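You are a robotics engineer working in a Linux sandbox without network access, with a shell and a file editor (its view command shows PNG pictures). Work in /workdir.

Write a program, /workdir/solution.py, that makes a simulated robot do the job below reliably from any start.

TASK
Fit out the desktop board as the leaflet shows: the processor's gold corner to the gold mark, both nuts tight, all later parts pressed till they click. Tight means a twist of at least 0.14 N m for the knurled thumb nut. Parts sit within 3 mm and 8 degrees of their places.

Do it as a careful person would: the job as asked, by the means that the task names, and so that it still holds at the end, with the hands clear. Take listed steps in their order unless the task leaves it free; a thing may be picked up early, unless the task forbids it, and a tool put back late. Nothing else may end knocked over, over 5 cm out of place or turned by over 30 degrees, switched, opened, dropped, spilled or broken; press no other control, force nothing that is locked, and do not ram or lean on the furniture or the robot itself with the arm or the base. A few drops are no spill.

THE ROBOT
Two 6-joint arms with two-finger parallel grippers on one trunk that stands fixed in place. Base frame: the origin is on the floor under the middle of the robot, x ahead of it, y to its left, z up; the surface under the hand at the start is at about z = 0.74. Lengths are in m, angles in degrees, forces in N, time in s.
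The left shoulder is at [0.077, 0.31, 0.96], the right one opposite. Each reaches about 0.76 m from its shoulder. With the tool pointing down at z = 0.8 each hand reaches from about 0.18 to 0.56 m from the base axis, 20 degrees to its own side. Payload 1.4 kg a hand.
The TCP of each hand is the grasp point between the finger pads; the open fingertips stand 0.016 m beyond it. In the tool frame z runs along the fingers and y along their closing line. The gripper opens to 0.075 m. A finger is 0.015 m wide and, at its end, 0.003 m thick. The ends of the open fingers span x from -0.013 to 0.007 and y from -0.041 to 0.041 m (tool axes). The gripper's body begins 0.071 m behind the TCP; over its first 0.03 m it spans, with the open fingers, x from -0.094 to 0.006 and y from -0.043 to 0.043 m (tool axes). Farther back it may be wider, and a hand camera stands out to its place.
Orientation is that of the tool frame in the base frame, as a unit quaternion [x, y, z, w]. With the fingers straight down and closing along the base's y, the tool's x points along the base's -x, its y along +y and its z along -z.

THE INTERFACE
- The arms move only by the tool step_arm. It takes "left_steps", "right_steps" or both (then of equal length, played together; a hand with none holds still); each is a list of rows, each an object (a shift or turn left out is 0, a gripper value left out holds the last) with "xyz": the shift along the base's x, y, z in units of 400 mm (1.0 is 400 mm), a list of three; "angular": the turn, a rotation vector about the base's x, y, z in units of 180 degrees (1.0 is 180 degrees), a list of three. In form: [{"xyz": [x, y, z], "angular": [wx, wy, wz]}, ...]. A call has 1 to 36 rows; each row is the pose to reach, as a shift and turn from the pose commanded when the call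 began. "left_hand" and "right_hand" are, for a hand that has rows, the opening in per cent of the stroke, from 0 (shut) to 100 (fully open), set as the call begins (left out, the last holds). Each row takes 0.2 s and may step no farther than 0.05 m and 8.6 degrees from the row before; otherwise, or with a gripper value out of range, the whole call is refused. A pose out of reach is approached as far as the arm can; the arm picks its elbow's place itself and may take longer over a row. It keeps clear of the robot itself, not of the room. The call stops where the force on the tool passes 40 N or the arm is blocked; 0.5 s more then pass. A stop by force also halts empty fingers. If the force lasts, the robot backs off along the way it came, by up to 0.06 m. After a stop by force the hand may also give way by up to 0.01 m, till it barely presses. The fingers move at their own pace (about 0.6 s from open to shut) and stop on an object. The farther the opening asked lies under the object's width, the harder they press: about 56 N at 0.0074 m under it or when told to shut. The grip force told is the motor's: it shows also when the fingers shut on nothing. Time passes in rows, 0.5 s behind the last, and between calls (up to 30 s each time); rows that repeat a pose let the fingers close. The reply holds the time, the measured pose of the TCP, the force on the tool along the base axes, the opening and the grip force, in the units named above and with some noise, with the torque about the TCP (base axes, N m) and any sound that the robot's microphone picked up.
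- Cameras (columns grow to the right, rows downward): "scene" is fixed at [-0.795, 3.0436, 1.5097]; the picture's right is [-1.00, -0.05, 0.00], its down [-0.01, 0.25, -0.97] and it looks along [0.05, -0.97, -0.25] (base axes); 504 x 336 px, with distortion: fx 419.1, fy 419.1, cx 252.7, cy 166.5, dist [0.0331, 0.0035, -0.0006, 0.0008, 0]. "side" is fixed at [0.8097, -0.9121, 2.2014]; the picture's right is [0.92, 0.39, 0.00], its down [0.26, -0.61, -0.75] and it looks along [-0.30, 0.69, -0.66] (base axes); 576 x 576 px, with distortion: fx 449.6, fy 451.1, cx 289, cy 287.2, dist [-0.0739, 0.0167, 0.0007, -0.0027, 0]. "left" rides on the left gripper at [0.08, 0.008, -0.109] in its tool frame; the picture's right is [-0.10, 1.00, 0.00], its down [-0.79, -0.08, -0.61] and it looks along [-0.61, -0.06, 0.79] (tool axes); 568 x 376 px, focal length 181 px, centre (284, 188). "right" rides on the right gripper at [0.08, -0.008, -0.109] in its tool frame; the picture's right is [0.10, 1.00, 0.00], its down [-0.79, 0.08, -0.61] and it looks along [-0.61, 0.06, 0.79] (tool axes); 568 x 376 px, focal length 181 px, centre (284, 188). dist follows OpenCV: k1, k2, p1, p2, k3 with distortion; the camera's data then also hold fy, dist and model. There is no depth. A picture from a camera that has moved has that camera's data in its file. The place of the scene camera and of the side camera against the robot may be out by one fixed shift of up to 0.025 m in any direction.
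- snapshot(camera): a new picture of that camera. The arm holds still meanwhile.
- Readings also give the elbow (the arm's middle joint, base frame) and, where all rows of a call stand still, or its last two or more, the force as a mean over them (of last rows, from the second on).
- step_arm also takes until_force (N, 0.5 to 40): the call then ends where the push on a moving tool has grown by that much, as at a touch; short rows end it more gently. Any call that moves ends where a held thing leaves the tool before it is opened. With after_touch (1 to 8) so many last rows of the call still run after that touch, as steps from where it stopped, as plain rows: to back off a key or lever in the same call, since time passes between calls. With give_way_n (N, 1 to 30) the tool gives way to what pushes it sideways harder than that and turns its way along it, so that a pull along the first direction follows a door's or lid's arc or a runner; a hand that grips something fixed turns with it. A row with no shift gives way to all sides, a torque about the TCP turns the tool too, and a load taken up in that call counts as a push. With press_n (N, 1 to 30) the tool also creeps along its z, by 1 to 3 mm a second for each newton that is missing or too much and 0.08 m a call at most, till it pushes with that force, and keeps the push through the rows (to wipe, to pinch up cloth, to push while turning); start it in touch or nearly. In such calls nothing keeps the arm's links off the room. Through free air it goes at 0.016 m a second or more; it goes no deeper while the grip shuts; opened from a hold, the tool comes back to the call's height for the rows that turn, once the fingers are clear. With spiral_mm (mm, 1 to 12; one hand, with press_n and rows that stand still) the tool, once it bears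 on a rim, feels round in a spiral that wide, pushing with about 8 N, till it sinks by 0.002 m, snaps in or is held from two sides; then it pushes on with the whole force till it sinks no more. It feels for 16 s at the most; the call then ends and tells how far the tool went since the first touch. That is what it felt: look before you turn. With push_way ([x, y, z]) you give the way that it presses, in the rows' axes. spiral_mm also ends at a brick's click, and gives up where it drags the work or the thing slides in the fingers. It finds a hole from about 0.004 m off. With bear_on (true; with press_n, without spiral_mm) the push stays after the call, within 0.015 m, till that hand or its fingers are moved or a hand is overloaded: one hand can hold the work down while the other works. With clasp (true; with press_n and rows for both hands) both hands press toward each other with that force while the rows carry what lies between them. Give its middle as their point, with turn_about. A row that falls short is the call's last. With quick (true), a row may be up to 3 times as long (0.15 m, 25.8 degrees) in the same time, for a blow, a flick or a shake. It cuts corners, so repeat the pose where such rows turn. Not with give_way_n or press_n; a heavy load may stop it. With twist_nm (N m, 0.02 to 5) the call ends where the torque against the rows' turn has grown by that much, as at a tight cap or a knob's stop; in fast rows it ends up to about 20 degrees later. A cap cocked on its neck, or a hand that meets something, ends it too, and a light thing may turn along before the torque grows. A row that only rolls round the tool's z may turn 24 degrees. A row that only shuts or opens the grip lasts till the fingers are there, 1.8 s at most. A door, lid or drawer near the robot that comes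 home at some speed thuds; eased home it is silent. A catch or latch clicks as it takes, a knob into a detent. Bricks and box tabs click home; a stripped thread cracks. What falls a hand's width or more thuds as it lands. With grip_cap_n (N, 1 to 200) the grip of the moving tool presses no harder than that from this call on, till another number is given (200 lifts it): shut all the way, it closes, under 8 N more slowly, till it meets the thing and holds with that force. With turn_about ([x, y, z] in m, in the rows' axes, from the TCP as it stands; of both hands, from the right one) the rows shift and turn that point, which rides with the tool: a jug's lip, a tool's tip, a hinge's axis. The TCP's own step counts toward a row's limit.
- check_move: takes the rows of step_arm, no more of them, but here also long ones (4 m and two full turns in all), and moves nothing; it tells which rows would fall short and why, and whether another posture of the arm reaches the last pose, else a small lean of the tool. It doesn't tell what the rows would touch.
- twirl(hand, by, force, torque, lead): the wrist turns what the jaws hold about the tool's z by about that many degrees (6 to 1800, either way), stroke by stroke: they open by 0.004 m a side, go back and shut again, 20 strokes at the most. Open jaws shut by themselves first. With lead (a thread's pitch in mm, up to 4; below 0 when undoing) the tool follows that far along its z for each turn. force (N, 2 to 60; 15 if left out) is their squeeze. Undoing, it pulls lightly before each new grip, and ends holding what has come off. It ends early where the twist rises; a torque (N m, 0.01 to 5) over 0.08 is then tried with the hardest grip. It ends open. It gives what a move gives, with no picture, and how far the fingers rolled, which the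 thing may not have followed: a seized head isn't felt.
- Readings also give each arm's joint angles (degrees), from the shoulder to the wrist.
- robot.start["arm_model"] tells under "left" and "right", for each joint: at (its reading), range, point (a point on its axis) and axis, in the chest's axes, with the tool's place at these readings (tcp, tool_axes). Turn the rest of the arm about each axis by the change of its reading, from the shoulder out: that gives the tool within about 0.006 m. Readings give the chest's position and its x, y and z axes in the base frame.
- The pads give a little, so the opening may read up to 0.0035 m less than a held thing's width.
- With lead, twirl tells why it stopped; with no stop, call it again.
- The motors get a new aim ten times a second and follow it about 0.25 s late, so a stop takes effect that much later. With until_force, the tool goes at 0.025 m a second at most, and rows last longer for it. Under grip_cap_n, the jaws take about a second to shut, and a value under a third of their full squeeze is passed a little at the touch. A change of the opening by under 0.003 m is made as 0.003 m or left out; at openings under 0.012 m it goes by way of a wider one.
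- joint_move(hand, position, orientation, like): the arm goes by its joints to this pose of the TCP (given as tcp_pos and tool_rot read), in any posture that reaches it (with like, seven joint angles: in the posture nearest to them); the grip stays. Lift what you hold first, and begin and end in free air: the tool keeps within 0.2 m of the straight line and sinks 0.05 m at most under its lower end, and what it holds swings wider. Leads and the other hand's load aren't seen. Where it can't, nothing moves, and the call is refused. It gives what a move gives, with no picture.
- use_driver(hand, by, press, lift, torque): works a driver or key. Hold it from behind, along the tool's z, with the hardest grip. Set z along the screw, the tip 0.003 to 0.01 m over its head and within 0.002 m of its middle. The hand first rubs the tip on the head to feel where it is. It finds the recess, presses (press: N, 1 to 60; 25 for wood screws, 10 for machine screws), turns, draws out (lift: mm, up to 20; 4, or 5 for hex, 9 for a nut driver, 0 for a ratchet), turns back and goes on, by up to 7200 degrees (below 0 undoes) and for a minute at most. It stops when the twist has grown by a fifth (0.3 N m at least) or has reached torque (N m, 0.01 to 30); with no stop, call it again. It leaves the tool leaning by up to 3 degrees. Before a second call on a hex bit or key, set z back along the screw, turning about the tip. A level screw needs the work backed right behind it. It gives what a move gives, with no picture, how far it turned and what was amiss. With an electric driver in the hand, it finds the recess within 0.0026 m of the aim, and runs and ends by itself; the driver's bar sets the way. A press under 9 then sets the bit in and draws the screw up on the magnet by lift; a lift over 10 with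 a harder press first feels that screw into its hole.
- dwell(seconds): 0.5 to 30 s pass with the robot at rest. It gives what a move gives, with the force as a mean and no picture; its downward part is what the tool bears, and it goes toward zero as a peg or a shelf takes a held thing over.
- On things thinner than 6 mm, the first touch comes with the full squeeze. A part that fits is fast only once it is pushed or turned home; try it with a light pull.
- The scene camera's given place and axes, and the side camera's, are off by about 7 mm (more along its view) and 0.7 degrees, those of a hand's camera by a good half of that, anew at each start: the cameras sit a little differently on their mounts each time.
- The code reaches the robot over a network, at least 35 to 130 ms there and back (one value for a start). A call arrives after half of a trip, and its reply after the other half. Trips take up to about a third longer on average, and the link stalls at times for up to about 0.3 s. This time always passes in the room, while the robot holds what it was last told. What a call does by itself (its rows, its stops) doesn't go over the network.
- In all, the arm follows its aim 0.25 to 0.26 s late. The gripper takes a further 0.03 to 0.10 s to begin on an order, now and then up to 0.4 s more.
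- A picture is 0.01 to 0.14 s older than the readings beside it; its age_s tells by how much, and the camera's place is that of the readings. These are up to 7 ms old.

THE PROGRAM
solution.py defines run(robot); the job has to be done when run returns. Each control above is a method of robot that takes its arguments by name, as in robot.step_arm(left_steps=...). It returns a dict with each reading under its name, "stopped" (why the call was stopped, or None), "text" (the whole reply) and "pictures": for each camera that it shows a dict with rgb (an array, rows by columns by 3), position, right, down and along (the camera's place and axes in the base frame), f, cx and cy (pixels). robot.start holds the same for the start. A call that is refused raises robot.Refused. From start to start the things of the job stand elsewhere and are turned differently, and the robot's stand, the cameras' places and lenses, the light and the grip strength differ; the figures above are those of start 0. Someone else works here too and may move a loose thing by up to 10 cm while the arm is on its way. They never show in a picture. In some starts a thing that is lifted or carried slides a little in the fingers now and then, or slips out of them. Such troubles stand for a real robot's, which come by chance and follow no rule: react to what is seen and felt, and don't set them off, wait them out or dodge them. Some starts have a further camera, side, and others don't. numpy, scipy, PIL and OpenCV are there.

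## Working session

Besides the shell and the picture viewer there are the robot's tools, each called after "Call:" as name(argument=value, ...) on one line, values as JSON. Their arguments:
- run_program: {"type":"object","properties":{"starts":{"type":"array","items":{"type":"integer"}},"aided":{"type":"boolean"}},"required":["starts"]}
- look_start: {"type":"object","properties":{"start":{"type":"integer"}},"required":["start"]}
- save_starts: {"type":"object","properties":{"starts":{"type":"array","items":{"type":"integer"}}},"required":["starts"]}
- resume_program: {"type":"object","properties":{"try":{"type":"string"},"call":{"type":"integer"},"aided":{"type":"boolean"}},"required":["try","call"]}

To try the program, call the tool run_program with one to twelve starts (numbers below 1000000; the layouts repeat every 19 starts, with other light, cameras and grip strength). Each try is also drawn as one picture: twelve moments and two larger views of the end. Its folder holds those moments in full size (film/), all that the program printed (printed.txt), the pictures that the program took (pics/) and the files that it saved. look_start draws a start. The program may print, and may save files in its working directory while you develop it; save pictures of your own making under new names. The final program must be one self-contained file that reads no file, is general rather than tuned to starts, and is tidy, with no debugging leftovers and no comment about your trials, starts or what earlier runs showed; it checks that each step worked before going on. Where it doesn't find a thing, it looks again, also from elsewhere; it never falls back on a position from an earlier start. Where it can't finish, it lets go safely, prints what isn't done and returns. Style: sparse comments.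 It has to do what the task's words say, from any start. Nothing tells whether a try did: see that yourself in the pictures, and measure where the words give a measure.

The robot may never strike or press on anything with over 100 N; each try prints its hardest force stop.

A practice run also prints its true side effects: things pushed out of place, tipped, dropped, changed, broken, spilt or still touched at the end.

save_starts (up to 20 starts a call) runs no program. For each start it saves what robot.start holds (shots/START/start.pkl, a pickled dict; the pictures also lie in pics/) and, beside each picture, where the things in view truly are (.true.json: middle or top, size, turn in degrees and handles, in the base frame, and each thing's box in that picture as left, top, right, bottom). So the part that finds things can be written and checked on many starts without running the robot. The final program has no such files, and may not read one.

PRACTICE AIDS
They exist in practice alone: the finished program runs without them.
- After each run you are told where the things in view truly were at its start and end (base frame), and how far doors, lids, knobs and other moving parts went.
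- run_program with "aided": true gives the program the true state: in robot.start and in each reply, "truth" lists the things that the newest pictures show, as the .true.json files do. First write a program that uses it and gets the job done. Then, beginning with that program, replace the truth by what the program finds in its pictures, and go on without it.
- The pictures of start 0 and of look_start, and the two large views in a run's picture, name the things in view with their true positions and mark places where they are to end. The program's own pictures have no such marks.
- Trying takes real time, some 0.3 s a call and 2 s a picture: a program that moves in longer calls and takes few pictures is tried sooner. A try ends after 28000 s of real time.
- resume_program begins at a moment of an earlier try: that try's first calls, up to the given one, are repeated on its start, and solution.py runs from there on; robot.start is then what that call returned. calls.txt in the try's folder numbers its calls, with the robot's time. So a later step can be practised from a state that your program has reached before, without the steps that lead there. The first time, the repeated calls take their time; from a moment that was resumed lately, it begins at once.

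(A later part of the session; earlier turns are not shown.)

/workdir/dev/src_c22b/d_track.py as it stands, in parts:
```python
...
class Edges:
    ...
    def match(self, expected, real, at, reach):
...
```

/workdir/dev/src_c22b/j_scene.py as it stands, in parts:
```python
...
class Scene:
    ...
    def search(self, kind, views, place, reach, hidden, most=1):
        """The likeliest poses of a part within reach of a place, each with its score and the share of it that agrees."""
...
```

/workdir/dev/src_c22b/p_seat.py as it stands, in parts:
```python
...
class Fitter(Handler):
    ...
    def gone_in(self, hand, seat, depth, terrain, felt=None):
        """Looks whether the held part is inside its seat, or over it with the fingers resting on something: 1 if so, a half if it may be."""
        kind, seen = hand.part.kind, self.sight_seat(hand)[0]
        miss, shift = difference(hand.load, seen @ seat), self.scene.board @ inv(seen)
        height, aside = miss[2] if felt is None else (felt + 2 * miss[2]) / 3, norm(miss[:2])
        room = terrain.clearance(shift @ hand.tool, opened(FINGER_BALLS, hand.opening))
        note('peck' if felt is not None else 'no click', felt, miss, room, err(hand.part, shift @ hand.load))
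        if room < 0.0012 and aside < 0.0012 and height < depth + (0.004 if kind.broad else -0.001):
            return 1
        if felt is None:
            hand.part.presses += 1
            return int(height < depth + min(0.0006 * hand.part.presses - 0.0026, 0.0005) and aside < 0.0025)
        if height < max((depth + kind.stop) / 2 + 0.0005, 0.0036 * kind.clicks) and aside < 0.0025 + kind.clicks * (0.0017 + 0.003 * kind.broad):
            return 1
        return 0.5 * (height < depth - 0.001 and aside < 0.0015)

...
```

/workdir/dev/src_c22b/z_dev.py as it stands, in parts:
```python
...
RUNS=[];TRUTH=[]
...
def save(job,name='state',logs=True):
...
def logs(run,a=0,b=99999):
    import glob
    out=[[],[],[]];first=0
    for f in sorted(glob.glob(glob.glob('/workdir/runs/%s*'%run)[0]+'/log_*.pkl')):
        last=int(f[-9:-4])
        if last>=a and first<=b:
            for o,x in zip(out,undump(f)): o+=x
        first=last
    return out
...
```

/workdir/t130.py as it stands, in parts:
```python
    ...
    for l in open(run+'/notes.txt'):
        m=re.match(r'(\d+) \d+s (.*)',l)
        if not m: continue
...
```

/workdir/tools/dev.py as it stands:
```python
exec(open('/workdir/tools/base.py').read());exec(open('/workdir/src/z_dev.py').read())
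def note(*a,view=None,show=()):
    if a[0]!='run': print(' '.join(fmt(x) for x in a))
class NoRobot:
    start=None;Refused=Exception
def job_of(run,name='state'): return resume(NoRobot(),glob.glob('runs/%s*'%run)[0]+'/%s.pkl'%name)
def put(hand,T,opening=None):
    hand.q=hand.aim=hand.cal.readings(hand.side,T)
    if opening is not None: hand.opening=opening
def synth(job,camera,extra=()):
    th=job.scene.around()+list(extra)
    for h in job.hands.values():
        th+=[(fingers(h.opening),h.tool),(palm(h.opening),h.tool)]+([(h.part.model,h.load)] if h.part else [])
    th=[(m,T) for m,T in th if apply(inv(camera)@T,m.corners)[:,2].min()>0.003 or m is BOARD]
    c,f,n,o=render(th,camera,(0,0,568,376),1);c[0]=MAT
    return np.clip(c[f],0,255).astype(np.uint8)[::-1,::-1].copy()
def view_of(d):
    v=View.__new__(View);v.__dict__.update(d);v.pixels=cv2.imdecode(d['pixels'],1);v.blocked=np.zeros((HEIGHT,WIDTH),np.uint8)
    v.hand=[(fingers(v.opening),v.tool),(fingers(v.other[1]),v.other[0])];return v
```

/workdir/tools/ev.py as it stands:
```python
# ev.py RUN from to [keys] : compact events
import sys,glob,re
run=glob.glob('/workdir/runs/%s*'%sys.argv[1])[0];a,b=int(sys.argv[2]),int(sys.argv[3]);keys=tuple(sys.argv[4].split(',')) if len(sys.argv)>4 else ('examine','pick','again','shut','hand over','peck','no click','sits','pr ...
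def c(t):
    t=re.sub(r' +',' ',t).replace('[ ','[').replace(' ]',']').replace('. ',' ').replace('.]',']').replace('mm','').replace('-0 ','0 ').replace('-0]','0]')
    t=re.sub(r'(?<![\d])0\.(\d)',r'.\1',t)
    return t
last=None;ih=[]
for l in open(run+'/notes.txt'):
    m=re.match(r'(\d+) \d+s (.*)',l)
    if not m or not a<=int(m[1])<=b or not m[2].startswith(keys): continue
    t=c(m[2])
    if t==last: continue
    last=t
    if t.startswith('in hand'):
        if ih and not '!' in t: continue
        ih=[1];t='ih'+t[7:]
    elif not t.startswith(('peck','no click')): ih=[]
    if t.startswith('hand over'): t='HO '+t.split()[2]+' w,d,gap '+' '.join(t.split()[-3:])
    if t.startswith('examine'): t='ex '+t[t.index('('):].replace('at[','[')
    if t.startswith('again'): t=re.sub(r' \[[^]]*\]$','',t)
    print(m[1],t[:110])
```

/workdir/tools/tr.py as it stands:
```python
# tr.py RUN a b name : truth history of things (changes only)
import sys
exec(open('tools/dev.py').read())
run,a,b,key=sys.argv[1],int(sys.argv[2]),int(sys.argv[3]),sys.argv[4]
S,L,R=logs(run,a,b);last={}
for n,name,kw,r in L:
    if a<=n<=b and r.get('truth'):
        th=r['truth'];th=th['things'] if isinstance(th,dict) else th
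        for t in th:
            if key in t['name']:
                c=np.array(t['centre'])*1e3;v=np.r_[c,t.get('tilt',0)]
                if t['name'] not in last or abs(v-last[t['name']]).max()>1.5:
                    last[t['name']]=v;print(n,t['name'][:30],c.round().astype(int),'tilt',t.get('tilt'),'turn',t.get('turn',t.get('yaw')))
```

```bash
cd /workdir && cat src/h_seek.py
```

```text
# ---------------------------------------------------------------- finding a part's pose from a rough guess

class Pattern:
    """What a part looks like in one view, for rating many poses near a given one."""

    def __init__(self, kind, T, view, others, reach):
        self.kind, self.camera, self.count = kind, view.camera, 0
        self.frame = frame = window(view.camera, apply(T, kind.model.corners), reach)
        if min(frame[2] - frame[0], frame[3] - frame[1]) < 12:
            return
        colours, face, near, _ = render([(kind.plain, T)], view.camera, frame)
        colours[0] = 400
        drawn = blur(shrink(colours[face], 2), 0.7)
        at, normals = Edges.strongest(drawn, np.ones(drawn.shape[:2], bool), 1, 200)
        if len(at) < 8:
            return
        depth = 1 / np.maximum(cv2.dilate(near, np.ones((7, 7)))[2 * at[:, 1].astype(int), 2 * at[:, 0].astype(int)], 1)
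        edges = apply(inv(T), view.camera[:3, 3] + rays(view.camera, at + frame[:2]) * depth[:, None])
        doubled = np.c_[normals[:, 0] ** 2 - normals[:, 1] ** 2, 2 * normals[:, 0] * normals[:, 1]]
        weights = 1 / (np.exp(-norm(at[:, None] - at) ** 2 / 60) * (1.2 + doubled @ doubled.T)).sum(1) ** 0.7
        self.doubled, self.count = np.float32(doubled * weights[:, None] / weights.sum()), len(at)
        inside = np.argwhere(cv2.erode(np.uint8(face > 0), np.ones((3, 3))))
        inside = np.random.default_rng(0).permutation(inside if len(inside) else np.argwhere(face > 0))[:80]
        faces = apply(inv(T), view.camera[:3, 3] + rays(view.camera, (inside[:, ::-1] - 0.5) / 2 + frame[:2]) / near[tuple(inside.T)][:, None])
        self.points = np.float32(np.vstack([edges, faces]).T)
        palette, self.shades = np.unique(kind.plain.colours[face[tuple(inside.T)] - 1], axis=0, return_inverse=True)
        self.read(view, others, palette)

    def read(self, view, others, palette):
        """Maps of the picture: the way its edges run, how well it goes with each colour, and what hides the part."""
        image, frame = view.crop(self.frame), self.frame
        gx, gy = [cv2.Scharr(blur(np.sqrt(image + 8), 0.7), cv2.CV_32F, *d) / 32 for d in ((1, 0), (0, 1))]
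        xx, yy, xy = (gx * gx).sum(2), (gy * gy).sum(2), (gx * gy).sum(2)
        ways = np.dstack([xx - yy, 2 * xy]) / (xx + yy + 0.06)[..., None]
        seen = tones(blur(image, 0.6))
        alike = np.array([np.exp(likeness(seen, 0.8 * colour, 0.7, 0.35, 0.1) / 2) for colour in palette])
        alike -= alike.mean((1, 2), keepdims=True)
        front = render(others, view.camera, frame, 1)[2] + 1000 * np.float32(view.blocked[frame[1]:frame[3], frame[0]:frame[2]])
        border = ((1, 1), (1, 1))
        self.ways = [np.pad(w, border + ((0, 0),)) for w in (1.5 * blur(ways, 1.8), ways)]
        self.alike, self.front = np.pad(alike, ((0, 0),) + border), np.pad(front, border)

    def rate(self, poses, fine):
        """How well the edges and colours agree, and the share of the edges that is in sight."""
        M, n = np.float32(inv(self.camera) @ poses), self.count
        local = M[:, :3, :3] @ self.points + M[:, :3, 3:]
        near = 1 / np.maximum(local[:, 2], 0.004)
        u, v = [np.clip(local[:, k] * near * FOCAL + np.float32(CENTRE[k] - self.frame[k] + 1.5), 0,
                        self.front.shape[1 - k] - 1).astype(np.int32) for k in (0, 1)]
        shown = self.front[v, u] < near * 1.005
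        edges = np.einsum('pnk,nk->pn', self.ways[fine][v[:, :n], u[:, :n]], self.doubled)
        colours = self.alike[self.shades.ravel(), v[:, n:], u[:, n:]] * shown[:, n:]
        return np.array([(edges * shown[:, :n]).sum(1) + colours.mean(1) / 2, shown[:, :n] @ norm(self.doubled)])


def seek(kind, prior, narrow, wide, views, others):
    """The best fit of a part's pose. It most likely lies within the narrow covariance, else within the wide one.

    The fit's look tells how well it agrees with what is in sight, and seen how much of the part that is."""
    root, chance = np.linalg.cholesky(wide), np.random.default_rng(0)
    place = lambda steps: pose(rotmat(steps @ root[3:].T) @ prior[:3, :3], prior[:3, 3] + steps @ root[:3].T)
    corners = kind.model.boxes.reshape(-1, 3)[::1 + len(kind.model.boxes) // 3]
    pixels = lambda poses: np.hstack([project(v.camera, apply(poses, corners)) for v in views])
    motion = (pixels(place(np.eye(6))) - pixels(prior[None])).reshape(6, -1)
    metric = 2 * motion @ motion.T / motion.shape[1]
    patterns = [Pattern(kind, prior, v, others(v), min(6 + 2 * np.sqrt(np.trace(metric)), 40)) for v in views]
    rated = lambda poses, fine: np.array([np.zeros((2, len(poses)))] + [p.rate(poses, fine) for p in patterns if p.count])

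    def rate(steps, fine):
        agreement, seen = rated(place(steps), fine).sum(0) / len(views)
        return agreement - 0.25 * seen - 0.006 * (steps ** 2).sum(1)

    def distinct(steps, scores, apart, count):
        kept = []
        while len(kept) < count and np.isfinite(scores.max()):
            kept.append(scores.argmax())
            gaps = steps - steps[kept[-1]]
            scores = np.where(((gaps @ metric) * gaps).sum(1) < apart ** 2, -np.inf, scores)
        return steps[kept]

    steps = chance.normal(size=(1200, 6)) * np.linspace(0, 1.5, 1200)[:, None]
    steps = distinct(steps, rate(steps, 0), 2, 30)
    for size, fine, count in ((1.3, 0, 30), (1, 0, 16), (0.7, 1, 16), (0.5, 1, 10), (0.35, 1, 10)):
        shakes = chance.normal(size=(len(steps), 20, 6)) @ np.linalg.cholesky(np.linalg.inv(metric / size ** 2 + 6 * np.eye(6))).T
        tries = steps[:, None] + shakes * np.minimum(np.arange(20) / 10, 1)[:, None]
        scores = rate(tries.reshape(-1, 6), fine).reshape(len(steps), -1)
        steps = distinct(tries[np.arange(len(steps)), scores.argmax(1)], scores.max(1), 1.2, count)
    scores = rate(steps, 1)
    fits = [Fit(kind.model, prior, wide, views, others, (1, 1), T, 0.015) for T in place(steps[scores > scores.max() - 0.08][:2])]
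    fits.append(Fit(kind.model, prior, narrow, views, others, (1, 1), None, 0.015))
    for fit in fits:
        agreement, seen = rated(fit.T[None], 1)[..., 0].T
        fit.look, fit.seen, fit.surprise = agreement.sum() / (seen.sum() + 0.08), seen.max(), fit is not fits[-1]
        fit.worth = rate(np.linalg.solve(root, difference(fit.T, prior))[None], 1)[0] + fit.share / 3 - 0.09 * fit.surprise
        fit.sure = fit.look > 0.33 and fit.look + fit.share / 2 > 0.72 + 0.1 * fit.surprise and fit.seen > 0.15
    return max(fits, key=lambda f: f.worth)


def dot_up(kind, T, views, others):
    """The buzzer's pose, turned end for end if the pictures show its dot on the other end. Other parts stay as they are."""
    vote, model = 0, kind.model
    rings = np.array([r * rz(a * 30 * DEG)[0] for r in (0, 0.001, 0.002, 0.0042) for a in range(12)])
    for view, end in itertools.product(views * (kind.name == 'buzzer'), (1, -1)):
        points = apply(T, rings + model.middle + end * (model.high[2] - model.middle[2]) * Z)
        back, frame = view.camera[:3, 3] - points[0], window(view.camera, points, 2)
        facing = end * T[:3, 2] @ back / norm(back)
        if facing > 0.4 and in_sight(view, points, view.blocked).all():
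            u, v = np.round(project(view.camera, points) - frame[:2]).astype(int).T
            if render(others(view), view.camera, frame, 1)[2][v, u].max() < 1 / apply(inv(view.camera), points)[:, 2].min():
                grey = view.crop(frame).mean(2)[v, u]
                vote += end * facing * np.clip(np.log(grey[:36].max() / np.median(grey[36:]) / 1.45), -0.2, 0.3)
                note('dot', end, facing, grey[:36].max(), np.median(grey[36:]))
    return T @ pose(rx(np.pi), 2 * model.middle) if vote < -0.04 else T
--
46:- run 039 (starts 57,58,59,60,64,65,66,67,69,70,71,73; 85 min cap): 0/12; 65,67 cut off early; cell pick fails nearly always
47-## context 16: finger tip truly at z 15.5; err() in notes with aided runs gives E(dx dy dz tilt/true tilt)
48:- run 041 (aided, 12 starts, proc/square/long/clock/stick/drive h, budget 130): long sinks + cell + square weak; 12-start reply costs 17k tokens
```

```bash
cd /workdir && cat tools/shots.py; (ulimit -v 3000000; timeout 200 python3 -u tools/shots.py 049_start134 2 1.5 63f 65f); cat src/g_terrain.py | head -60; grep -n "^BOARD\|^RACK\|^PAD\|^LEAFLET\|^TABLE_Z" -A3 src/c_models.py | head -50
```

```text
# usage: shots.py RUN cols zoom call[r|f]...   draws noted views with their fitted models
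import sys
exec(open('/workdir/tools/base.py').read());exec(open('/workdir/src/z_dev.py').read())
run=glob.glob('runs/%s*'%sys.argv[1])[0];SH,LG,RU=logs(os.path.basename(run));K={k.name:k for s in leaflet() for k in s}
cols,k=int(sys.argv[2]),float(sys.argv[3]);ims=[];lab=[]
for a in sys.argv[4:]:
    raw=a.endswith('r');full=a.endswith('f');n=int(a.rstrip('rf'))
    for c,name,v,show in SH:
        if c==n:
            th=[(K[m[0]].model if m else BOARD,T) for m,T in show]
            if full or not th: fr=(0,0,568,376);z=1
            else:
                px=project(v['camera'],apply(th[0][1],th[0][0].middle));h=int(210/k);u,w=int(np.clip(px[0],h,568-h)),int(np.clip(px[1],h,376-h));fr=(u-h,w-h,u+h,w+h);z=int(k)
            ims.append(outline(v['pixels'] if v['pixels'].ndim==3 else cv2.imdecode(v['pixels'],1),[] if raw else th[:1],v['camera'],fr,z));lab.append('%d %s'%(c,name))
sheet(ims,cols,'v/a.png',1,lab)


# ---------------------------------------------------------------- room for the hands

class Terrain:
    """The height of everything on the table and of the robot's trunk, and how far points are from it."""

    CORNER, PITCH, SHAPE = np.array([0.08, -0.8]), 0.0015, (620, 1040)
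    RADII = np.array([0, 1.5, 3, 4.5, 7.5, 12, 18, 24, 33, 45]) * MM

    def __init__(self, things, level=TABLE_Z):
        height = np.full(self.SHAPE, level, np.float32)
        bodies = [apply(T, s.corners) for model, T in things for s in model.solids if s.hard] + [s.corners for s in TRUNK]
        for corners in sorted(bodies, key=lambda c: c[:, 2].max()):
            if corners[:, 2].max() > level:
                outline = cv2.convexHull(np.round((corners[:, 1::-1] - self.CORNER[::-1]) / self.PITCH * 16).astype(np.int32))
                cv2.fillConvexPoly(height, outline, float(corners[:, 2].max()), shift=4)
        levels = [height]
        for step in np.round(np.diff(self.RADII) / self.PITCH).astype(int):
            levels.append(cv2.dilate(levels[-1], cv2.getStructuringElement(cv2.MORPH_ELLIPSE, (2 * step + 1,) * 2)))
        self.levels = np.stack(levels, -1)
        self.reach = np.r_[0, (self.RADII[1:] + self.RADII[:-1]) / 2].astype(np.float32)

    def height(self, points, level=0):
        cells = np.clip(np.round((points[..., :2] - self.CORNER) / self.PITCH).astype(int), 0, np.subtract(self.SHAPE, 1))
        return self.levels[cells[..., 0], cells[..., 1], level]

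    def distance(self, points):
        """Negative within things."""
        if points.size > 300000:
            return np.concatenate([self.distance(half) for half in np.array_split(points, 2)])
        above = points[..., 2:].astype(np.float32) - self.height(points, slice(None))
        beside = np.hypot(self.reach, np.maximum(above, 0)).min(-1)
        return np.where(above[..., 0] < 0, above[..., 0], np.minimum(beside, self.RADII[-1]))

    def clearance(self, poses, balls):
        """The least distance of balls, given as x, y, z and radius, at each of the poses."""
        return (self.distance(apply(poses, balls[..., :3])) - balls[..., 3]).min(-1)

    def headroom(self, poses, balls):
        """As clearance, but allowing for things that lie on the table unknown."""
        points = apply(poses, balls[..., :3])
        return (np.minimum(self.distance(points), points[..., 2] - TABLE_Z - 0.025) - balls[..., 3]).min(-1)


def finger_outline():
    """Points on both shut fingers from the tips upward, then more on their edges."""
    z, back, inner, outer = np.array(FINGER)[::-1].T
    points = []
    for k, level in enumerate((15.5, 11, 7, 2, -4, -12, -21, -31, -42, -54, -8, -16.5, -26, -36.5, -48)):
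        rear = np.interp(level, z, back)
        for x in np.linspace(rear, 5.5, 3 + int(-rear / 22) if k < 10 else 2):
            for y in (np.interp(level, z, inner), np.interp(level, z, outer))[7 < level < 15:]:
                points += [(x, s * y, level, level < 0) for s in (1, -1)]
    return np.array(points) * MM


def body_outline():
    """The gripper's body, the camera with its bracket, and the wrist."""
    points = [(x, y, -71, 0) for x in np.linspace(-94, 6, 6) for y in np.linspace(-43, 43, 5)]
9:TABLE_Z, BOARD_Z = 0.74, 0.754
10-SOCKET = (-48, -15)
11-STUDS = ((-48, 43), (-48, -73))
12-
--
55:BOARD = Model(board_solids())
56-
57-
58-FOAMS = {'network card': ((3, -36), (38, 61), 27), 'wireless module': ((-61, -36), (17, 36), 23),
--
71:RACK = Model(rack_solids())
72:PAD = Model([box(150, 212, (0, 5), PINK)] + [box(*plinth[2:], (5, 12.6), PINK, plinth[:2]) for plinth in PLINTHS])
73-TRUNK = [box(260, 900, (0, 1000), BLACK), box(385, 490, (0, 1050), BLACK)]
74:LEAFLET = Model([box((-8, 150), 430, (0, 12), WHITE), box((2, 150), 430, (0, 300), WHITE)])
75-
76-
77-def processor():
```

View /workdir/v/a.png

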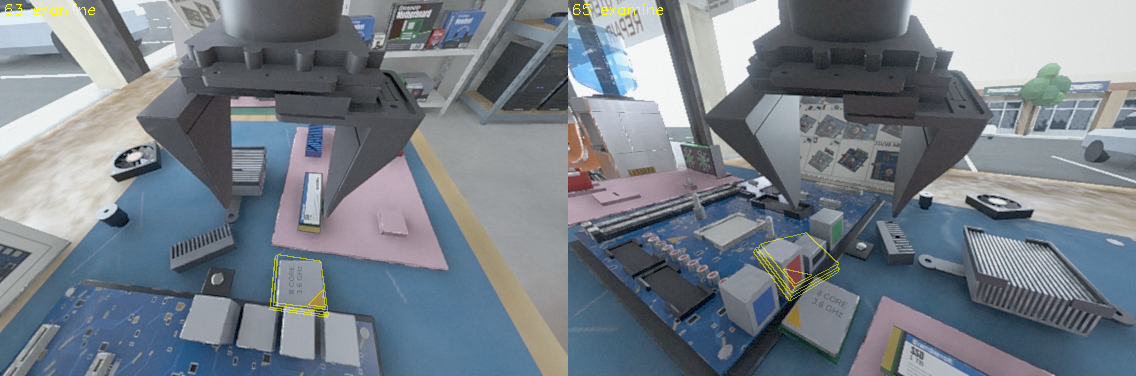

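```bash
cd /workdir && python3 tools/ev.py 049_start149 857 960 'examine,pick,shut,SLIP,refind,STUCK,!!,peck,lay,drag,arrive,again,plan' | cut -c1-130 | head -44; (ulimit -v 3000000; timeout 200 python3 -u tools/tr.py 049_start149 850 1100 'buzzer'); echo; python3 tools/ev.py 049_start147 1113 1260 'examine,pick,shut,SLIP,refind,STUCK,!!,peck,lay,hand,plan,sits,in hand,next' | cut -c1-130 | head -50; (ulimit -v 3000000; timeout 200 python3 -u tools/tr.py 049_start147 1113 1260 'video')
```

```text
860 ex ((1.04 .79 .72) (.94 .75 .70) (.81 .39 .50) (.35 .29 .50)) [360 -123 745] z[.95 .31 -.01] y[.31 -.95 .01] E
860 plan 7.72 False True
860 pick buzzer right at[368 -120 758] z[-.01 -.01 -1] y[.95 .31 -.01] 16.0 32.0 12.7
862 again 1.07/.91/1.0 [-1.7 .1 -.5 -.1 .1 .6] E?
863 arrive [.1 -1 1.5]
865 again 1.01/.92/1.0 [-2.3 1.2 -.6 -.1 .1 .3] E?
866 arrive [.1 1.6 -.4]
867 shut 15.1 [16] 60
873 lay down at[382 40 746] z[-.57 -.82 0] y[-.82 .57 0] at[380 38 745] z[-.57 -.82 .02] y[-.82 .57 0]
878 ex ((1.00 .81 .79) (1.01 .80 .79) (.42 .21 .61) (.42 .44 .61)) [381 40 745] z[-.59 -.81 0] y[-.81 .59 .01] E?
878 plan 4.78 False False
878 pick buzzer left at[368 22 756] z[.37 .53 -.76] y[.81 -.59 -.01] 11.9 27.9 15.6
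881 again .89/.96/1.0! [-3 4.2 -.1 .5 .2 3.8] E?
882 arrive [3.4 1.9 -5.6]
884 again .94/.93/1.0! [-2.9 2.9 0 .7 .6 1.9] E?
885 arrive [3.3 1.9 -5.1]
887 again .97/.90/1.0! [-5 .6 -.4 -.2 .7 3.2] E?
888 arrive [1.1 -.1 .2]
889 shut 10.1 [11.9] 60
906 peck -2.1 [-4.9 11.6 7.6 1.3 .4 -.1] 11.3 E?
918 !! stopped in row 8 (left hand): the held thing left the tool
920 SLIP buzzer at[669 130 772] z[0 .02 1] y[.49 .87 -.01]
924 refind .35 None
932 refind .20 at[735 55 746] z[.9 .43 0] y[.43 -.9 0]
935 ex ((.62 .78 .50) (.57 .73 .56) (.37 .50 .59) (.36 .56 .53)) [732 55 745] z[.93 .37 -.04] y[.37 -.93 -.05] E?
935 plan inf False False
935 drag left 77 at[731 56 766] z[.79 -.35 -.5] y[.61 .48 .63] [-38.6 81.3 0] 0
937 again .24/.35/1.0 [1.9 1.1 .9 0 -.1 0] E?
941 ex ((.76 .69 .48) (.80 .59 .41) (.42 .44 .49) (.35 .45 .40)) [732 55 745] z[.92 .39 0] y[.39 -.92 -.01] E?
941 plan inf False False
941 drag left 82 at[729 57 765] z[.59 -.56 -.58] y[.53 -.28 .8] [-16.2 88.5 0] 0
944 again .36/.47/1.0 [.4 -.5 .5 .1 -.2 -1] E?
948 ex ((.78 .80 .37) (.57 .75 .44) (.51 .61 .47) (.43 .49 .46) (.38 .54 .47)) [732 56 745] z[.93 .38 0] y[.38 -.9
948 plan inf False False
948 drag left 84 at[731 57 766] z[.79 -.35 -.5] y[.61 .48 .63] [-38.7 81.3 0] 0
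950 again .27/.35/1.0 [1 -.3 .5 0 -.1 -.3] E?
954 ex ((.82 .84 .42) (.49 .85 .52) (.51 .77 .46) (.30 .51 .52) (.28 .44 .55)) [732 56 745] z[.95 .32 0] y[.32 -.9
954 plan inf False False
954 drag left 88 at[731 56 766] z[.79 -.35 -.5] y[.61 .48 .63] [-38.6 81.3 0] 0
956 again .22/.37/1.0 [1.2 1 .1 -.1 .2 .4] E?
960 ex ((.80 .82 .43) (.42 .62 .42) (.33 .41 .53) (.35 .40 .51) (.40 .62 .44)) [732 56 745] z[.95 .31 -.01] y[.31 
960 plan inf False False
960 drag left 92 at[732 57 765] z[.79 -.35 -.5] y[.61 .48 .63] [-38.7 81.3 0] 0

1116 ex ((.87 .63 .71) (.62 .42 .54) (.71 .46 .51) (.55 .35 .57)) [581 -387 741] z[-.48 .87 0] y[-.87 -.48 -.01] E(
1116 plan 10.20 True False
1116 pick video card right at[518 -383 764] z[.31 .17 -.94] y[-.48 .87 0] 56.8 72.8 14.2
1126 shut 57.5 [56.8] 58
1127 !! stopped in row 6 (right hand): the held thing left the tool
1129 SLIP video card at[585 -390 771] z[-.49 .87 0] y[-.87 -.49 -.04]
1132 refind .35 at[577 -384 741] z[-.51 .86 0] y[-.86 -.51 0]
1134 ex ((.83 .59 .65) (.73 .34 .49) (.60 .56 .55) (.66 .54 .49)) [574 -386 740] z[-.49 .87 .02] y[-.87 -.49 .02] E
1134 plan 10.27 True False
1134 pick video card right at[511 -382 766] z[.27 .17 -.95] y[-.49 .87 .02] 56.8 72.8 13.6
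1138 shut 57.5 [56.8] 58
1140 ih .58/.59/1.0 [.5 .4 .7 -.3 .3 .2]
1140 next [inf] 8.60 True False
1142 ih .76/.71/1.0 [1.8 -1.4 1.7 .9 1.6 1]
1142 HO right w,d,gap 16.5 58.0 [12.5]
1146 shut 15.5 [16.5] 58
1150 ih .83/.85/1.0! [.8 0 4.8 0 .4 -.1]
1150 next [inf] 5.12 True False
1152 ih .65/.75/1.0 [.2 -.1 .6 .1 .5 .1]
1152 HO left w,d,gap 1.2 24.0 [20.1]
1162 shut 1.0 [1.2] 58
1166 ih .73/.71/1.0! [.1 -.2 1.6 .4 .7 .2]
1166 next [.11] .11 False False
1170 ih .83/.82/1.0 [-2.1 -.3 2.3 .5 -1.8 -.4]
1184 peck -3.5 [2.2 -4 3.5 -.5 1.1 -1.2] 34.4 E(2 -2 3 t1/1)
1202 peck 1.2 [-.8 2.6 3.6 1.2 -.5 1.8] 30.9 E(0 0 0 t1/2)
1207 sits .21/.19/1.0! [5.3 -8.3 1.5 -8.9 -12 -6.1] E(-35 -6 31 t15/67)
1210 sits .13/.12/1.0 [1.3 -.1 1.4 0 -.8 1.3] E(-34 -4 34 t1/67)
1213 sits .24/.23/1.0 [-.7 -.8 -.8 0 0 -2.8] E(-35 -4 32 t0/67)
1215 ex ((.32 .25 1)) [629 -125 758] z[-.08 -.08 .99] y[-.01 1 .08] E(-28 -7 34 t7/67)
1218 ex ((.34 .27 1)) [639 -130 758] z[-.09 .15 .98] y[.07 .99 -.14] E(-17 -4 31 t10/67)
1220 refind .35 at[608 -118 741] z[1 0 0] y[0 1 0]
1222 ex ((.94 .63 .65) (.80 .40 .70) (.51 .30 .65) (.45 .29 .69)) [679 -119 751] z[-.9 .01 .43] y[.01 1 -.01] E(-2 
1222 plan inf False False
1239 refind .35 at[609 -119 741] z[1 0 0] y[0 1 0]
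1241 ex ((.91 .69 .69) (.78 .60 .71) (.48 .37 .72) (.55 .43 .64)) [679 -118 752] z[-.91 .01 .42] y[.01 1 0] E(-2 3 
1241 plan inf False False
1251 refind .35 at[610 -119 741] z[1 0 0] y[0 1 0]
1253 ex ((.72 .59 .74) (.82 .64 .69) (.49 .39 .71) (.49 .42 .63)) [614 -103 782] z[.91 .01 -.41] y[0 -1 -.01] E(-3 
1253 plan inf False False
1113 twin fan video card [ 559 -360  748] tilt 90 turn 29.0
1127 twin fan video card [ 553 -359  748] tilt 90 turn 30.0
1139 twin fan video card [ 545 -357  764] tilt 89 turn 29.0
1141 twin fan video card [399 132 841] tilt 141 turn 132.0
1146 twin fan video card [398 131 838] tilt 141 turn 132.0
1147 twin fan video card [397 131 836] tilt 141 turn 131.0
1148 twin fan video card [396 131 834] tilt 140 turn 131.0
1151 twin fan video card [ 467 -110  955] tilt 100 turn 178.0
1155 twin fan video card [ 467 -110  953] tilt 100 turn 178.0
1161 twin fan video card [ 468 -110  951] tilt 100 turn 179.0
1163 twin fan video card [ 466 -110  948] tilt 99 turn 178.0
1164 twin fan video card [ 465 -109  941] tilt 98 turn 178.0
1167 twin fan video card [ 605 -126  804] tilt 2 turn -90.0
1171 twin fan video card [ 604 -121  790] tilt 2 turn -89.0
1172 twin fan video card [ 608 -118  794] tilt 1 turn -89.0
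1173 twin fan video card [ 610 -118  796] tilt 0 turn -89.0
1175 twin fan video card [ 612 -118  799] tilt 0 turn -89.0
1180 twin fan video card [ 612 -118  797] tilt 0 turn -89.0
1181 twin fan video card [ 612 -119  794] tilt 0 turn -89.0
1182 twin fan video card [ 612 -119  792] tilt 1 turn -90.0
1186 twin fan video card [ 609 -120  797] tilt 1 turn -89.0
1187 twin fan video card [ 616 -115  797] tilt 2 turn -88.0
1190 twin fan video card [ 605 -117  792] tilt 1 turn -88.0
1193 twin fan video card [ 612 -114  798] tilt 1 turn -88.0
1196 twin fan video card [ 610 -115  798] tilt 1 turn -87.0
1199 twin fan video card [ 609 -116  796] tilt 1 turn -87.0
1200 twin fan video card [ 611 -116  795] tilt 2 turn -87.0
1204 twin fan video card [ 609 -115  794] tilt 4 turn -88.0
1205 twin fan video card [ 646 -114  759] tilt 67 turn -91.0
```

```bash
cd /workdir && grep -E "^(89[0-9]|90[0-9]|91[0-9]) " runs/049_start149/notes.txt | grep -E "in hand|line up|watch|next" | cut -c1-110 | head -40; (ulimit -v 3000000; timeout 200 python3 -u tools/shots.py 049_start149 6 5 887 891 895 906 ) 
```

```text
891 2196s in hand 0.90/0.69/0.8 [ 1.5  0.   1.1  0.2 -0.3 -0.1]
891 2196s next [1.35] 1.35 False False
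892 2203s watch at[673 -13 860] z[ 0.59  0.57 -0.57] y[-0.7   0.71 -0.01]
895 2208s in hand 0.61/0.87/0.8 [ 0.6 -0.2  2.1  0.6 -0.9 -0.5]
895 2208s in hand 0.61/0.87/0.8 [ 0.6 -0.2  2.1  0.6 -0.9 -0.5]
896 2212s line up [ 1.4 -0.9]mm 3.2mm 0.00
897 2215s line up [-0.7  1.1]mm 4.6mm 0.00
898 2218s line up [-1.   1.2]mm 6.3mm 0.00
899 2221s line up [1.6 0.2]mm 3.0mm 0.00
900 2224s line up [-1.3  0.6]mm 5.0mm 0.00
902 2224s in hand 0.51/0.84/0.8 [ 0.7 -0.1  1.8  0.4 -0.7 -0.2]
902 2224s in hand 0.51/0.84/0.8 [ 0.7 -0.1  1.8  0.4 -0.7 -0.2]
902 2224s line up [-0.7 -0.9]mm 3.5mm 0.00
902 2224s line up [-0.7 -0.9]mm 3.5mm 0.00
906 2229s in hand 0.47/0.66/0.8! [ -5.2  -0.9   6.9   1.6 -13.6  -2.5]
906 2229s in hand 0.47/0.66/0.8! [ -5.2  -0.9   6.9   1.6 -13.6  -2.5]
909 2237s line up [-0.9 -0.3]mm 1.8mm 0.00
911 2237s in hand 0.66/0.90/0.9 [ 1.5 -0.1  1.6  0.3  0.2 -0.4]
911 2237s in hand 0.66/0.90/0.9 [ 1.5 -0.1  1.6  0.3  0.2 -0.4]
911 2237s line up [-0.7  0.9]mm 1.2mm 0.00
912 2241s line up [ 0.1 -0.3]mm 5.4mm 0.00
914 2241s in hand 0.49/0.88/0.9 [ 1.2 -0.2  1.1  0.7 -0.6 -0.4]
914 2241s in hand 0.49/0.88/0.9 [ 1.2 -0.2  1.1  0.7 -0.6 -0.4]
914 2241s line up [ 0.8 -1.3]mm 5.3mm 0.00
915 2245s line up [1.2 0. ]mm 3.6mm 0.00
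917 2245s in hand 0.52/0.93/0.8 [ 0.6 -0.1  1.9  0.3 -0.7 -0.1]
917 2245s in hand 0.52/0.93/0.8 [ 0.6 -0.1  1.9  0.3 -0.7 -0.1]
917 2245s line up [ 1.6 -0.1]mm 3.5mm 0.00
```

View /workdir/v/a.png

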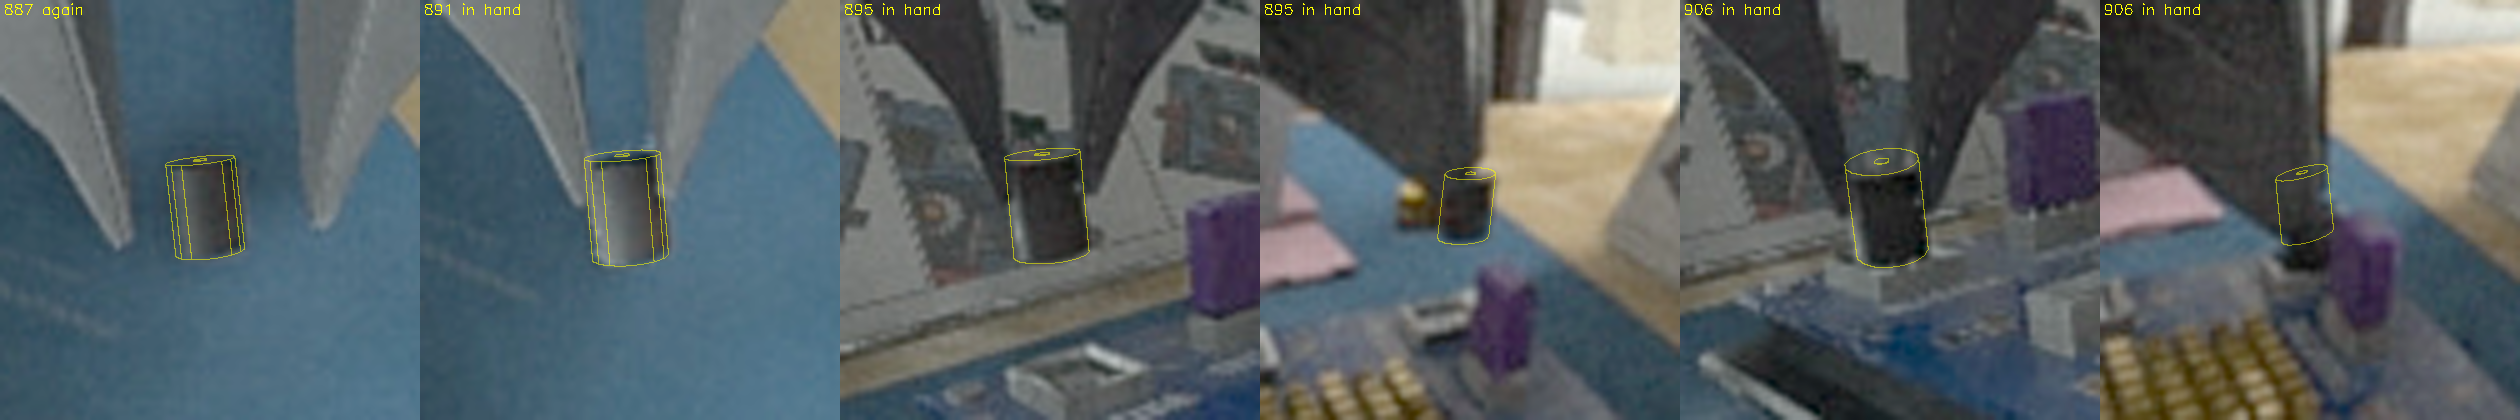

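```bash
cd /workdir && grep -h -E "^[0-9]+ [0-9]+s (=====|peck|no click|!! heard: snap|sits|pressed|SLIP)" /dev/null; cat > tools/pk.py <<'E'
# pk.py RUNS part : pecks and their outcome
import sys,glob,re
for pre in sys.argv[1].split(','):
  for run in sorted(glob.glob('/workdir/runs/%s*'%pre)):
    on=False;out=[]
    for l in open(run+'/notes.txt'):
        m=re.match(r'(\d+) \d+s (.*)',l)
        if not m: continue
        t=m[2]
        if t.startswith('====='):
            if out: print(run[-12:].replace('start',''),' | '.join(out))
            out=[];on=sys.argv[2] in t
        if not on: continue
        t=re.sub(r' +',' ',t).replace('[ ','[').replace(' ]',']').replace('. ',' ').replace('.]',']').replace('mm','');t=re.sub(r'(?<![\d])0\.(\d)',r'.\1',t)
        if t.startswith('peck'): out.append('k'+re.sub(r' E.*','',t[4:]))
        elif t.startswith('no click'): out.append('n'+re.sub(r' E.*','',t[13:]).split(']')[0]+']')
        elif 'snap' in t and t.startswith('!!'): out.append('SNAP')
        elif t.startswith('sits'):
            s='sits'+re.search(r'\[.*\]',t)[0]
            if not out or out[-1]!=s: out.append(s)
        elif t.startswith('pressed'): out.append('P'+t[-5:].strip()[0])
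        elif t.startswith('SLIP'): out.append('SLIP')
    if out: print(run[-12:].replace('start',''),' | '.join(out))
E
python3 tools/pk.py 049,048,047 video | cut -c1-250; grep -n "Kind(" src/i_kinds.py | cut -c1-200
```

```text
049_136 k .2 [-1.1 -1.2 2.2 .1 1.4 .2] 18.6 | sits[.4 -1 1.1 -.6 .3 -1.6] | SNAP | PT
049_138 k -2.0 [.5 -.3 .8 .6 .5 0] 27.5 | sits[-2.2 2.4 2.8 -.1 .4 -.8] | sits[1.4 .1 1.6 .9 -1.1 .3] | SNAP | PT
049_141 k -2.9 [.6 -.7 1.2 .1 .4 -.2] 19.1 | sits[-.5 -1 1.7 -1.3 1.1 -2.4] | SNAP | PT
049_142 k -4.1 [.8 -.2 1.4 1.6 .5 .7] 31.8 | sits[-0 -.1 1.2 .3 .1 .2] | SNAP | PT
049_145 k .2 [-1 .7 3.8 1.1 .8 .8] 33.2 | sits[-.7 -.4 .8 -.2 1.2 -0] | SNAP | PT
049_147 SLIP | k -3.5 [2.2 -4 3.5 -.5 1.1 -1.2] 34.4 | k 1.2 [-.8 2.6 3.6 1.2 -.5 1.8] 30.9 | sits[5.3 -8.3 1.5 -8.9 -12 -6.1] | sits[1.3 -.1 1.4 -0 -.8 1.3] | sits[-.7 -.8 -.8 0 -0 -2.8]
048_103 k -5.7 [.3 -.8 1.2 2 0 .3] 17.2 | sits[-.5 -.7 1.9 -.6 .2 -1.3] | SNAP | PT
048_111 k -3.5 [-.2 -.6 1 0 .2 -.1] 19.6 | sits[-3.3 .1 4.5 -1.1 .5 -1.7] | sits[.1 -2.4 -.7 -1.3 -.3 .2] | sits[.6 -1.5 1.7 -1.5 -.7 -.7] | SNAP | PT
048_115 k -.9 [.7 -.4 1.4 .4 .2 .6] 27.1 | sits[.7 -.4 1.3 .1 .1 .3] | SNAP | PT
048_117 k -.3 [.1 -.6 1.5 .3 .1 .5] 20.6 | sits[-.1 -.1 1.5 -.1 .3 .3] | SNAP | PT
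048_129 k -1.2 [.6 -.5 1.5 .5 .2 0] 31.0 | sits[.6 -.6 1.1 .1 -.3 .4] | SNAP | PT
/047_95 k -.9 [.1 2.3 3.8 .9 -.8 1.3] 18.3 | n [7.9 -2.9 -3.1 -.2 2.5 -1.3]
/047_97 k -3.9 [-0 -.9 1.7 .5 -.4 .4] 26.3 | n [.1 -.1 3.8 1.5 4.3 1] | k -3.7 [.5 -.6 1.6 .3 -.7 .4] 22.9 | n [.7 -.1 2.3 .5 -.6 .1] | sits[-.3 -.6 1.5 -.2 .1 -.4] | SNAP | PT
35:        self.at_home = Kind(name, shown, seats, turns, entry, rests) if shown else self
67:        [Kind('processor', processor(), [(*SOCKET, 3)], 1, 2.7, 'up |', [box(40, 40, (0, 7), SILVER)])],
68:        [Kind('socket frame', socket_frame(), [(*SOCKET, 0)], 2, 5.7, 'up |', [box(74, 58, (0, 8), RED)])],
69:        [Kind('cooler', cooler(), [(*SOCKET, 10)], 2, 17.5, 'up | front')],
70:        [Kind('thumb nut', nut(), [(*at, 17) for at in STUDS], 0, 14.5, 'up | front down')],
71:        [Kind('fan', fan(), [(*SOCKET, 40)], 4, 3.5, 'up | down')],
72:        [Kind('square heat sink', square_sink(), [(62, 38, 1.5)], 4, 2.5, 'up | front down', [box(36, 36, (0, 15), GOLD)]),
73:         Kind('long heat sink', long_sink(), [(-109, 18, 1), (-109, -48, 1)], 2, 2.5, 'front | up down', [box(14, 56, (0, 24), GREY)],
75:        [Kind('clock cell', cell(), [(18, 50, 1)], 2, 7.5, 'up | front', shown=cell_top()),
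76:         Kind('stick drive', drive(), [(14, -20, 2)], 1, 7, 'up |', leans=LEANS)],
77:        [Kind('drive heat sink', drive_sink(), [(14, -20, 5.5)], 2, 3.5, 'up | front', leans=LEANS)],
78:        [Kind('memory stick', memory(), [(-42, 86, 1.5), (-42, 106, 1.5)], 1, 4.5, 'up | left right')],
79:        [Kind('security module', security(), [(104, 66, 1.2)], 2, 5, 'front | up left down', None, DIAGONALS),
80:         Kind('buzzer', buzzer(), [(104, 102, 1)], 0, 3.3, 'front | up down'),
81:         Kind('start button', start_button(), [(62, 98, 1.2)], 2, 5, 'front | up left down', None, DIAGONALS),
82:         Kind('wireless module', wireless(), [(58, -14, 1.2)], 2, 5, 'front | up left', None, DIAGONALS)],
83:        [Kind('network card', network_card(), [(54, -70, 1.2)], 1, 5, 'front | back up', tab=3)],
84:        [Kind('video card', video_card(), [(108, -50, 1.2)], 1, 5, 'up | front back', tab=2)]]
```

```bash
cd /workdir && python3 tools/pk.py 049,048 memory | cut -c1-330; python3 tools/pk.py 049 wireless | cut -c1-330
```

```text
049_133 k .3 [-.2 -.2 1.2 .3 -.2 .2] 6.9 | SNAP
049_133 k -.2 [.1 -.6 1.6 -2 .3 -0] 9.2 | SNAP
049_134 k 1.4 [1.8 -.6 .8 -.1 .2 -.2] 5.8 | SNAP
049_136 k 1.9 [2.3 .3 .1 -.3 -1.8 .3] 6.8 | SNAP
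049_136 k 1.3 [1.5 0 2 -.8 -1.5 .4] 9.1 | n [1.8 .1 2.1 -.6 -1.4 .3] | sits[-.8 -1.2 3.5 -1.4 -0 -.5] | SNAP | PT
049_138 k .3 [-.7 -.6 2.5 -1.7 1.9 .3] 6.2 | SNAP
049_138 k 1.1 [2.1 0 -.3 -.4 -1.2 .3] 7.5 | SNAP
049_141 k 2.0 [.3 .1 .5 .6 1.6 -.3] 3.6 | SNAP
049_141 k 2.0 [.5 -.3 .9 0 .1 .1] 5.8 | SNAP
049_142 k 1.9 [-0 -.7 1.1 -1.6 .6 .1] 6.0 | SNAP
049_142 k 2.0 [-.2 -.1 2.1 -.4 .5 -.1] 8.6 | n [-.3 -.7 1.9 -.8 .8 -.1] | sits[-1 -.8 2 -.7 .4 0] | PF | sits[-0 -.3 .2 .8 0 -.5] | SNAP | PT
049_145 k 2.2 [.1 -.2 .7 -1 -.2 -.1] 10.1 | SNAP
049_145 SNAP
049_146 SNAP
049_146 k 1.2 [-.8 -.9 1 -1.2 1.3 -.2] 6.0 | n [.4 -.4 1.4 -.6 .4 -.1] | sits[-.4 -.6 1.5 -.4 .7 -0] | PF | sits[.1 .3 -.3 4.5 0 -.4] | PF | sits[1.8 1.4 2.5 -15.9 .3 .4] | sits[-.5 1.6 -9.9 6.1 8.8 .2] | sits[.7 -.9 1.3 -.6 -1.9 .9] | SLIP | k -.7 [.2 .1 1.4 -0 .2 -0] 6.3 | sits[.6 -.6 1.2 -.8 0 -.3] | PF | sits[.4 -.8 1.3 -1.5
049_147 k .9 [.6 -.2 .8 -.7 -.2 -0] 5.6 | SNAP
049_147 SNAP
049_149 k 1.9 [-1 -.3 .7 -.6 -1 -.1] 8.0 | SNAP
049_149 k 1.8 [.5 -.6 .5 -.8 .5 -.1] 5.6 | SNAP
049_150 k -.2 [.5 -.1 .4 .5 .7 .1] 5.6 | SNAP
049_150 k -.5 [1.4 -.1 .6 -.4 0 .2] 6.3 | SNAP
049_151 k 3.0 [.3 -.5 1.7 -.7 -0 .3] 9.5 | SNAP
048_103 k 4.4 [-.2 -.7 3.2 -.9 .6 -.1] 4.5 | n [-.3 -.7 2.9 -.4 1.5 -.1] | k 2.5 [1 -.6 1.3 -.9 .3 -.1] 2.2 | SNAP
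048_103 k 3.2 [.5 -.5 1.8 -.3 .1 0] 7.8 | n [.1 -.4 2.1 .1 .3 -.1] | sits[-.3 0 1.6 1.1 -.2 .1] | SNAP | PT
048_104 SNAP
048_104 k 2.3 [.5 -.4 1 -1.2 .5 .1] 9.8 | SNAP
048_110 k .1 [.9 -.8 1.3 -1.7 -.1 .2] 4.2 | SNAP
048_111 SNAP
048_111 k 1.5 [.3 -0 1.3 -.7 .5 .2] 5.5 | SNAP
048_112 k 2.1 [-.2 -.4 2.6 -.2 .8 -0] 6.5 | n [.5 -.5 2.7 -.1 .2 -.1] | k 1.2 [-1.7 .4 3.4 .5 .6 .2] 6.2 | n [-1.8 .2 3.4 .6 1 .3] | k .3 [.3 -.7 1 -.4 .3 -.1] 3.6 | SNAP
048_112 k .2 [-.1 -.4 1.2 -.4 -.1 .4] 6.0 | SNAP
048_114 k -.2 [.3 .1 .9 .7 .7 -.2] 3.2 | SNAP
048_114 SNAP
048_115 k 1.0 [-.6 -1 1.6 -.7 .2 -.2] 3.6 | SNAP
048_115 k 1.9 [.4 -.6 1.3 -.4 -.3 .2] 7.6 | SNAP
048_117 k 3.0 [1.4 -.2 .1 -1.2 -.5 0] 6.2 | SNAP
048_117 k 1.5 [.1 -.2 1.3 -1.1 -.4 .1] 7.9 | SNAP
048_127 k 1.7 [.7 -.1 .6 -.5 0 .1] 6.0 | SNAP
048_127 k 1.1 [.2 -.6 .9 -.7 .2 .1] 5.0 | SNAP
048_128 k 1.1 [-.1 -.2 1.1 -.6 .5 -0] 6.0 | SNAP
048_128 k 1.4 [-.2 -.7 .8 -1 .8 -.2] 5.1 | SNAP
048_129 k .5 [-.2 -.7 .4 -1.5 .9 -.1] 4.8 | SNAP
048_129 k 1.0 [.5 -.2 1.5 .4 -.3 .2] 6.0 | SNAP
049_133 SNAP
049_136 SNAP
049_138 SNAP
049_141 k -.3 [-.4 -.3 3.3 -.3 -.2 -.6] 20.1 | SNAP
049_142 SNAP
049_145 SNAP
049_147 SNAP
049_149 k 2.7 [1.1 -2.3 3.6 .3 -1.4 -.1] 20.6 | n [-2.2 -7.4 -8 -1 -.5 -.2] | k -7.3 [-1.1 -3.8 -11.2 -.8 1.4 -0] 4.2 | n [5.2 -3.5 -12.1 -.6 .3 -.4] | k -15.5 [-4.8 -4 -15 -1.3 2.6 .3] 3.7 | k -15.7 [-6.4 -4.9 -14.6 -1.6 1.8 -.6] 3.8 | k -15.8 [-9.2 -5.4 -14.8 -1.2 2.3 .2] 4.6 | k -16.2 [-6.2 -3.7 -14.7 -1.2 1.8 0] 3.8
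```

```bash
cd /workdir && python3 tools/ev.py 049_start149 1230 1410 'pick,shut,SLIP,STUCK,!!,peck,no click,lay,hand,in hand,next' | cut -c1-130 | head -40; grep -E "^1[23][0-9][0-9] " runs/049_start149/notes.txt | grep "in hand" | awk '{print $1}' | uniq | tr '\n' ' '
```

```text
1233 pick wireless module left at[444 236 764] z[.04 .07 -1] y[.94 -.33 .01] 30.0 46.0 11.7
1238 shut 28.8 [30] 60
1240 ih .73/.48/.9 [-.7 .3 0 .1 -.1 -.2]
1240 next [inf] 6.08 True False
1242 ih .50/.64/.8 [-1.4 -.1 -.1 .2 1.2 -.3]
1242 HO left w,d,gap 30.0 18.0 [7.3]
1246 shut 28.8 [30] 60
1250 ih .75/.77/.9 [.8 -.3 1.1 .2 .1 -.3]
1250 next [1.96] 1.96 False False
1254 ih .43/.65/.7 [-.3 .6 1.9 -.1 1.4 .7]
1268 peck 2.7 [1.1 -2.3 3.6 .3 -1.4 -.1] 20.6 E?
1270 !! stopped in row 5 (right hand): the arm was blocked
1280 ih .16/.62/.6! [.5 .1 -4.2 -.9 .1 -.3]
1280 no click None [-2.2 -7.4 -8 -1 -.5 -.2] 7.2 E?
1284 ih .28/.59/.9! [4.7 .3 5.2 -.1 -8.4 1.5]
1291 ih .27/.57/.8! [4.4 .3 3.5 .2 -3.5 1.3]
1299 ih .22/.70/.2! [-2.1 .2 5.4 .4 -3.2 .7]
1299 peck -7.3 [-1.1 -3.8 -11.2 -.8 1.4 0] 4.2 E?
1301 !! stopped in row 5 (right hand): the arm was blocked
1305 !! stopped in row 4 (right hand): the arm was blocked (hand on something outside)
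1311 ih .08/.87/.2 [-1.5 0 .4 0 -.1 0]
1311 no click None [5.2 -3.5 -12.1 -.6 .3 -.4] 2.6 E?
1322 ih .19/.50/.7! [5.7 .7 3.4 0 5.4 .8]
1326 ih .17/.38/.8! [6.9 -.7 2.4 2.7 3.5 .7]
1330 peck -15.5 [-4.8 -4 -15 -1.3 2.6 .3] 3.7 E?
1341 ih .27/.40/.7! [4.4 -.7 -.7 1.3 3.3 -1.2]
1344 ih .23/.38/.7! [1.4 -.5 3.5 .5 -3.8 -2.3]
1348 peck -15.7 [-6.4 -4.9 -14.6 -1.6 1.8 -.6] 3.8 E?
1355 ih .32/.54/.8! [1.5 -.5 7.7 .3 -10.3 -1]
1367 ih .25/.44/.8! [3.4 -.3 5.9 1 -6.5 1.1]
1371 peck -15.8 [-9.2 -5.4 -14.8 -1.2 2.3 .2] 4.6 E?
1388 peck -16.2 [-6.2 -3.7 -14.7 -1.2 1.8 0] 3.8 E?
1393 ih .30/.36/.7! [2.4 -.6 .8 -1.2 1.5 -2.6]
1404 ih .29/.39/.8! [3.4 .3 5 -1.2 -3.3 -1.2]
1205 1209 1214 1218 1222 1240 1242 1250 1254 1257 1260 1264 1268 1280 1284 1288 1291 1295 1299 1311 1316 1319 1322 1326 1330 1341 1344 1348 1355 1358 1361 1364 1367 1371 1376 1381 1384 1388 1393 1396 
```

```bash
cd /workdir && (ulimit -v 3000000; timeout 200 python3 -u tools/shots.py 049_start149 4 3 1268 1280 1284 1330 ); python3 -c "
from PIL import Image
i=Image.open('/workdir/v/a.png');i.resize((i.width*3//4,i.height*3//4)).save('/workdir/v/a.png')"
```

```text
(no output)
```

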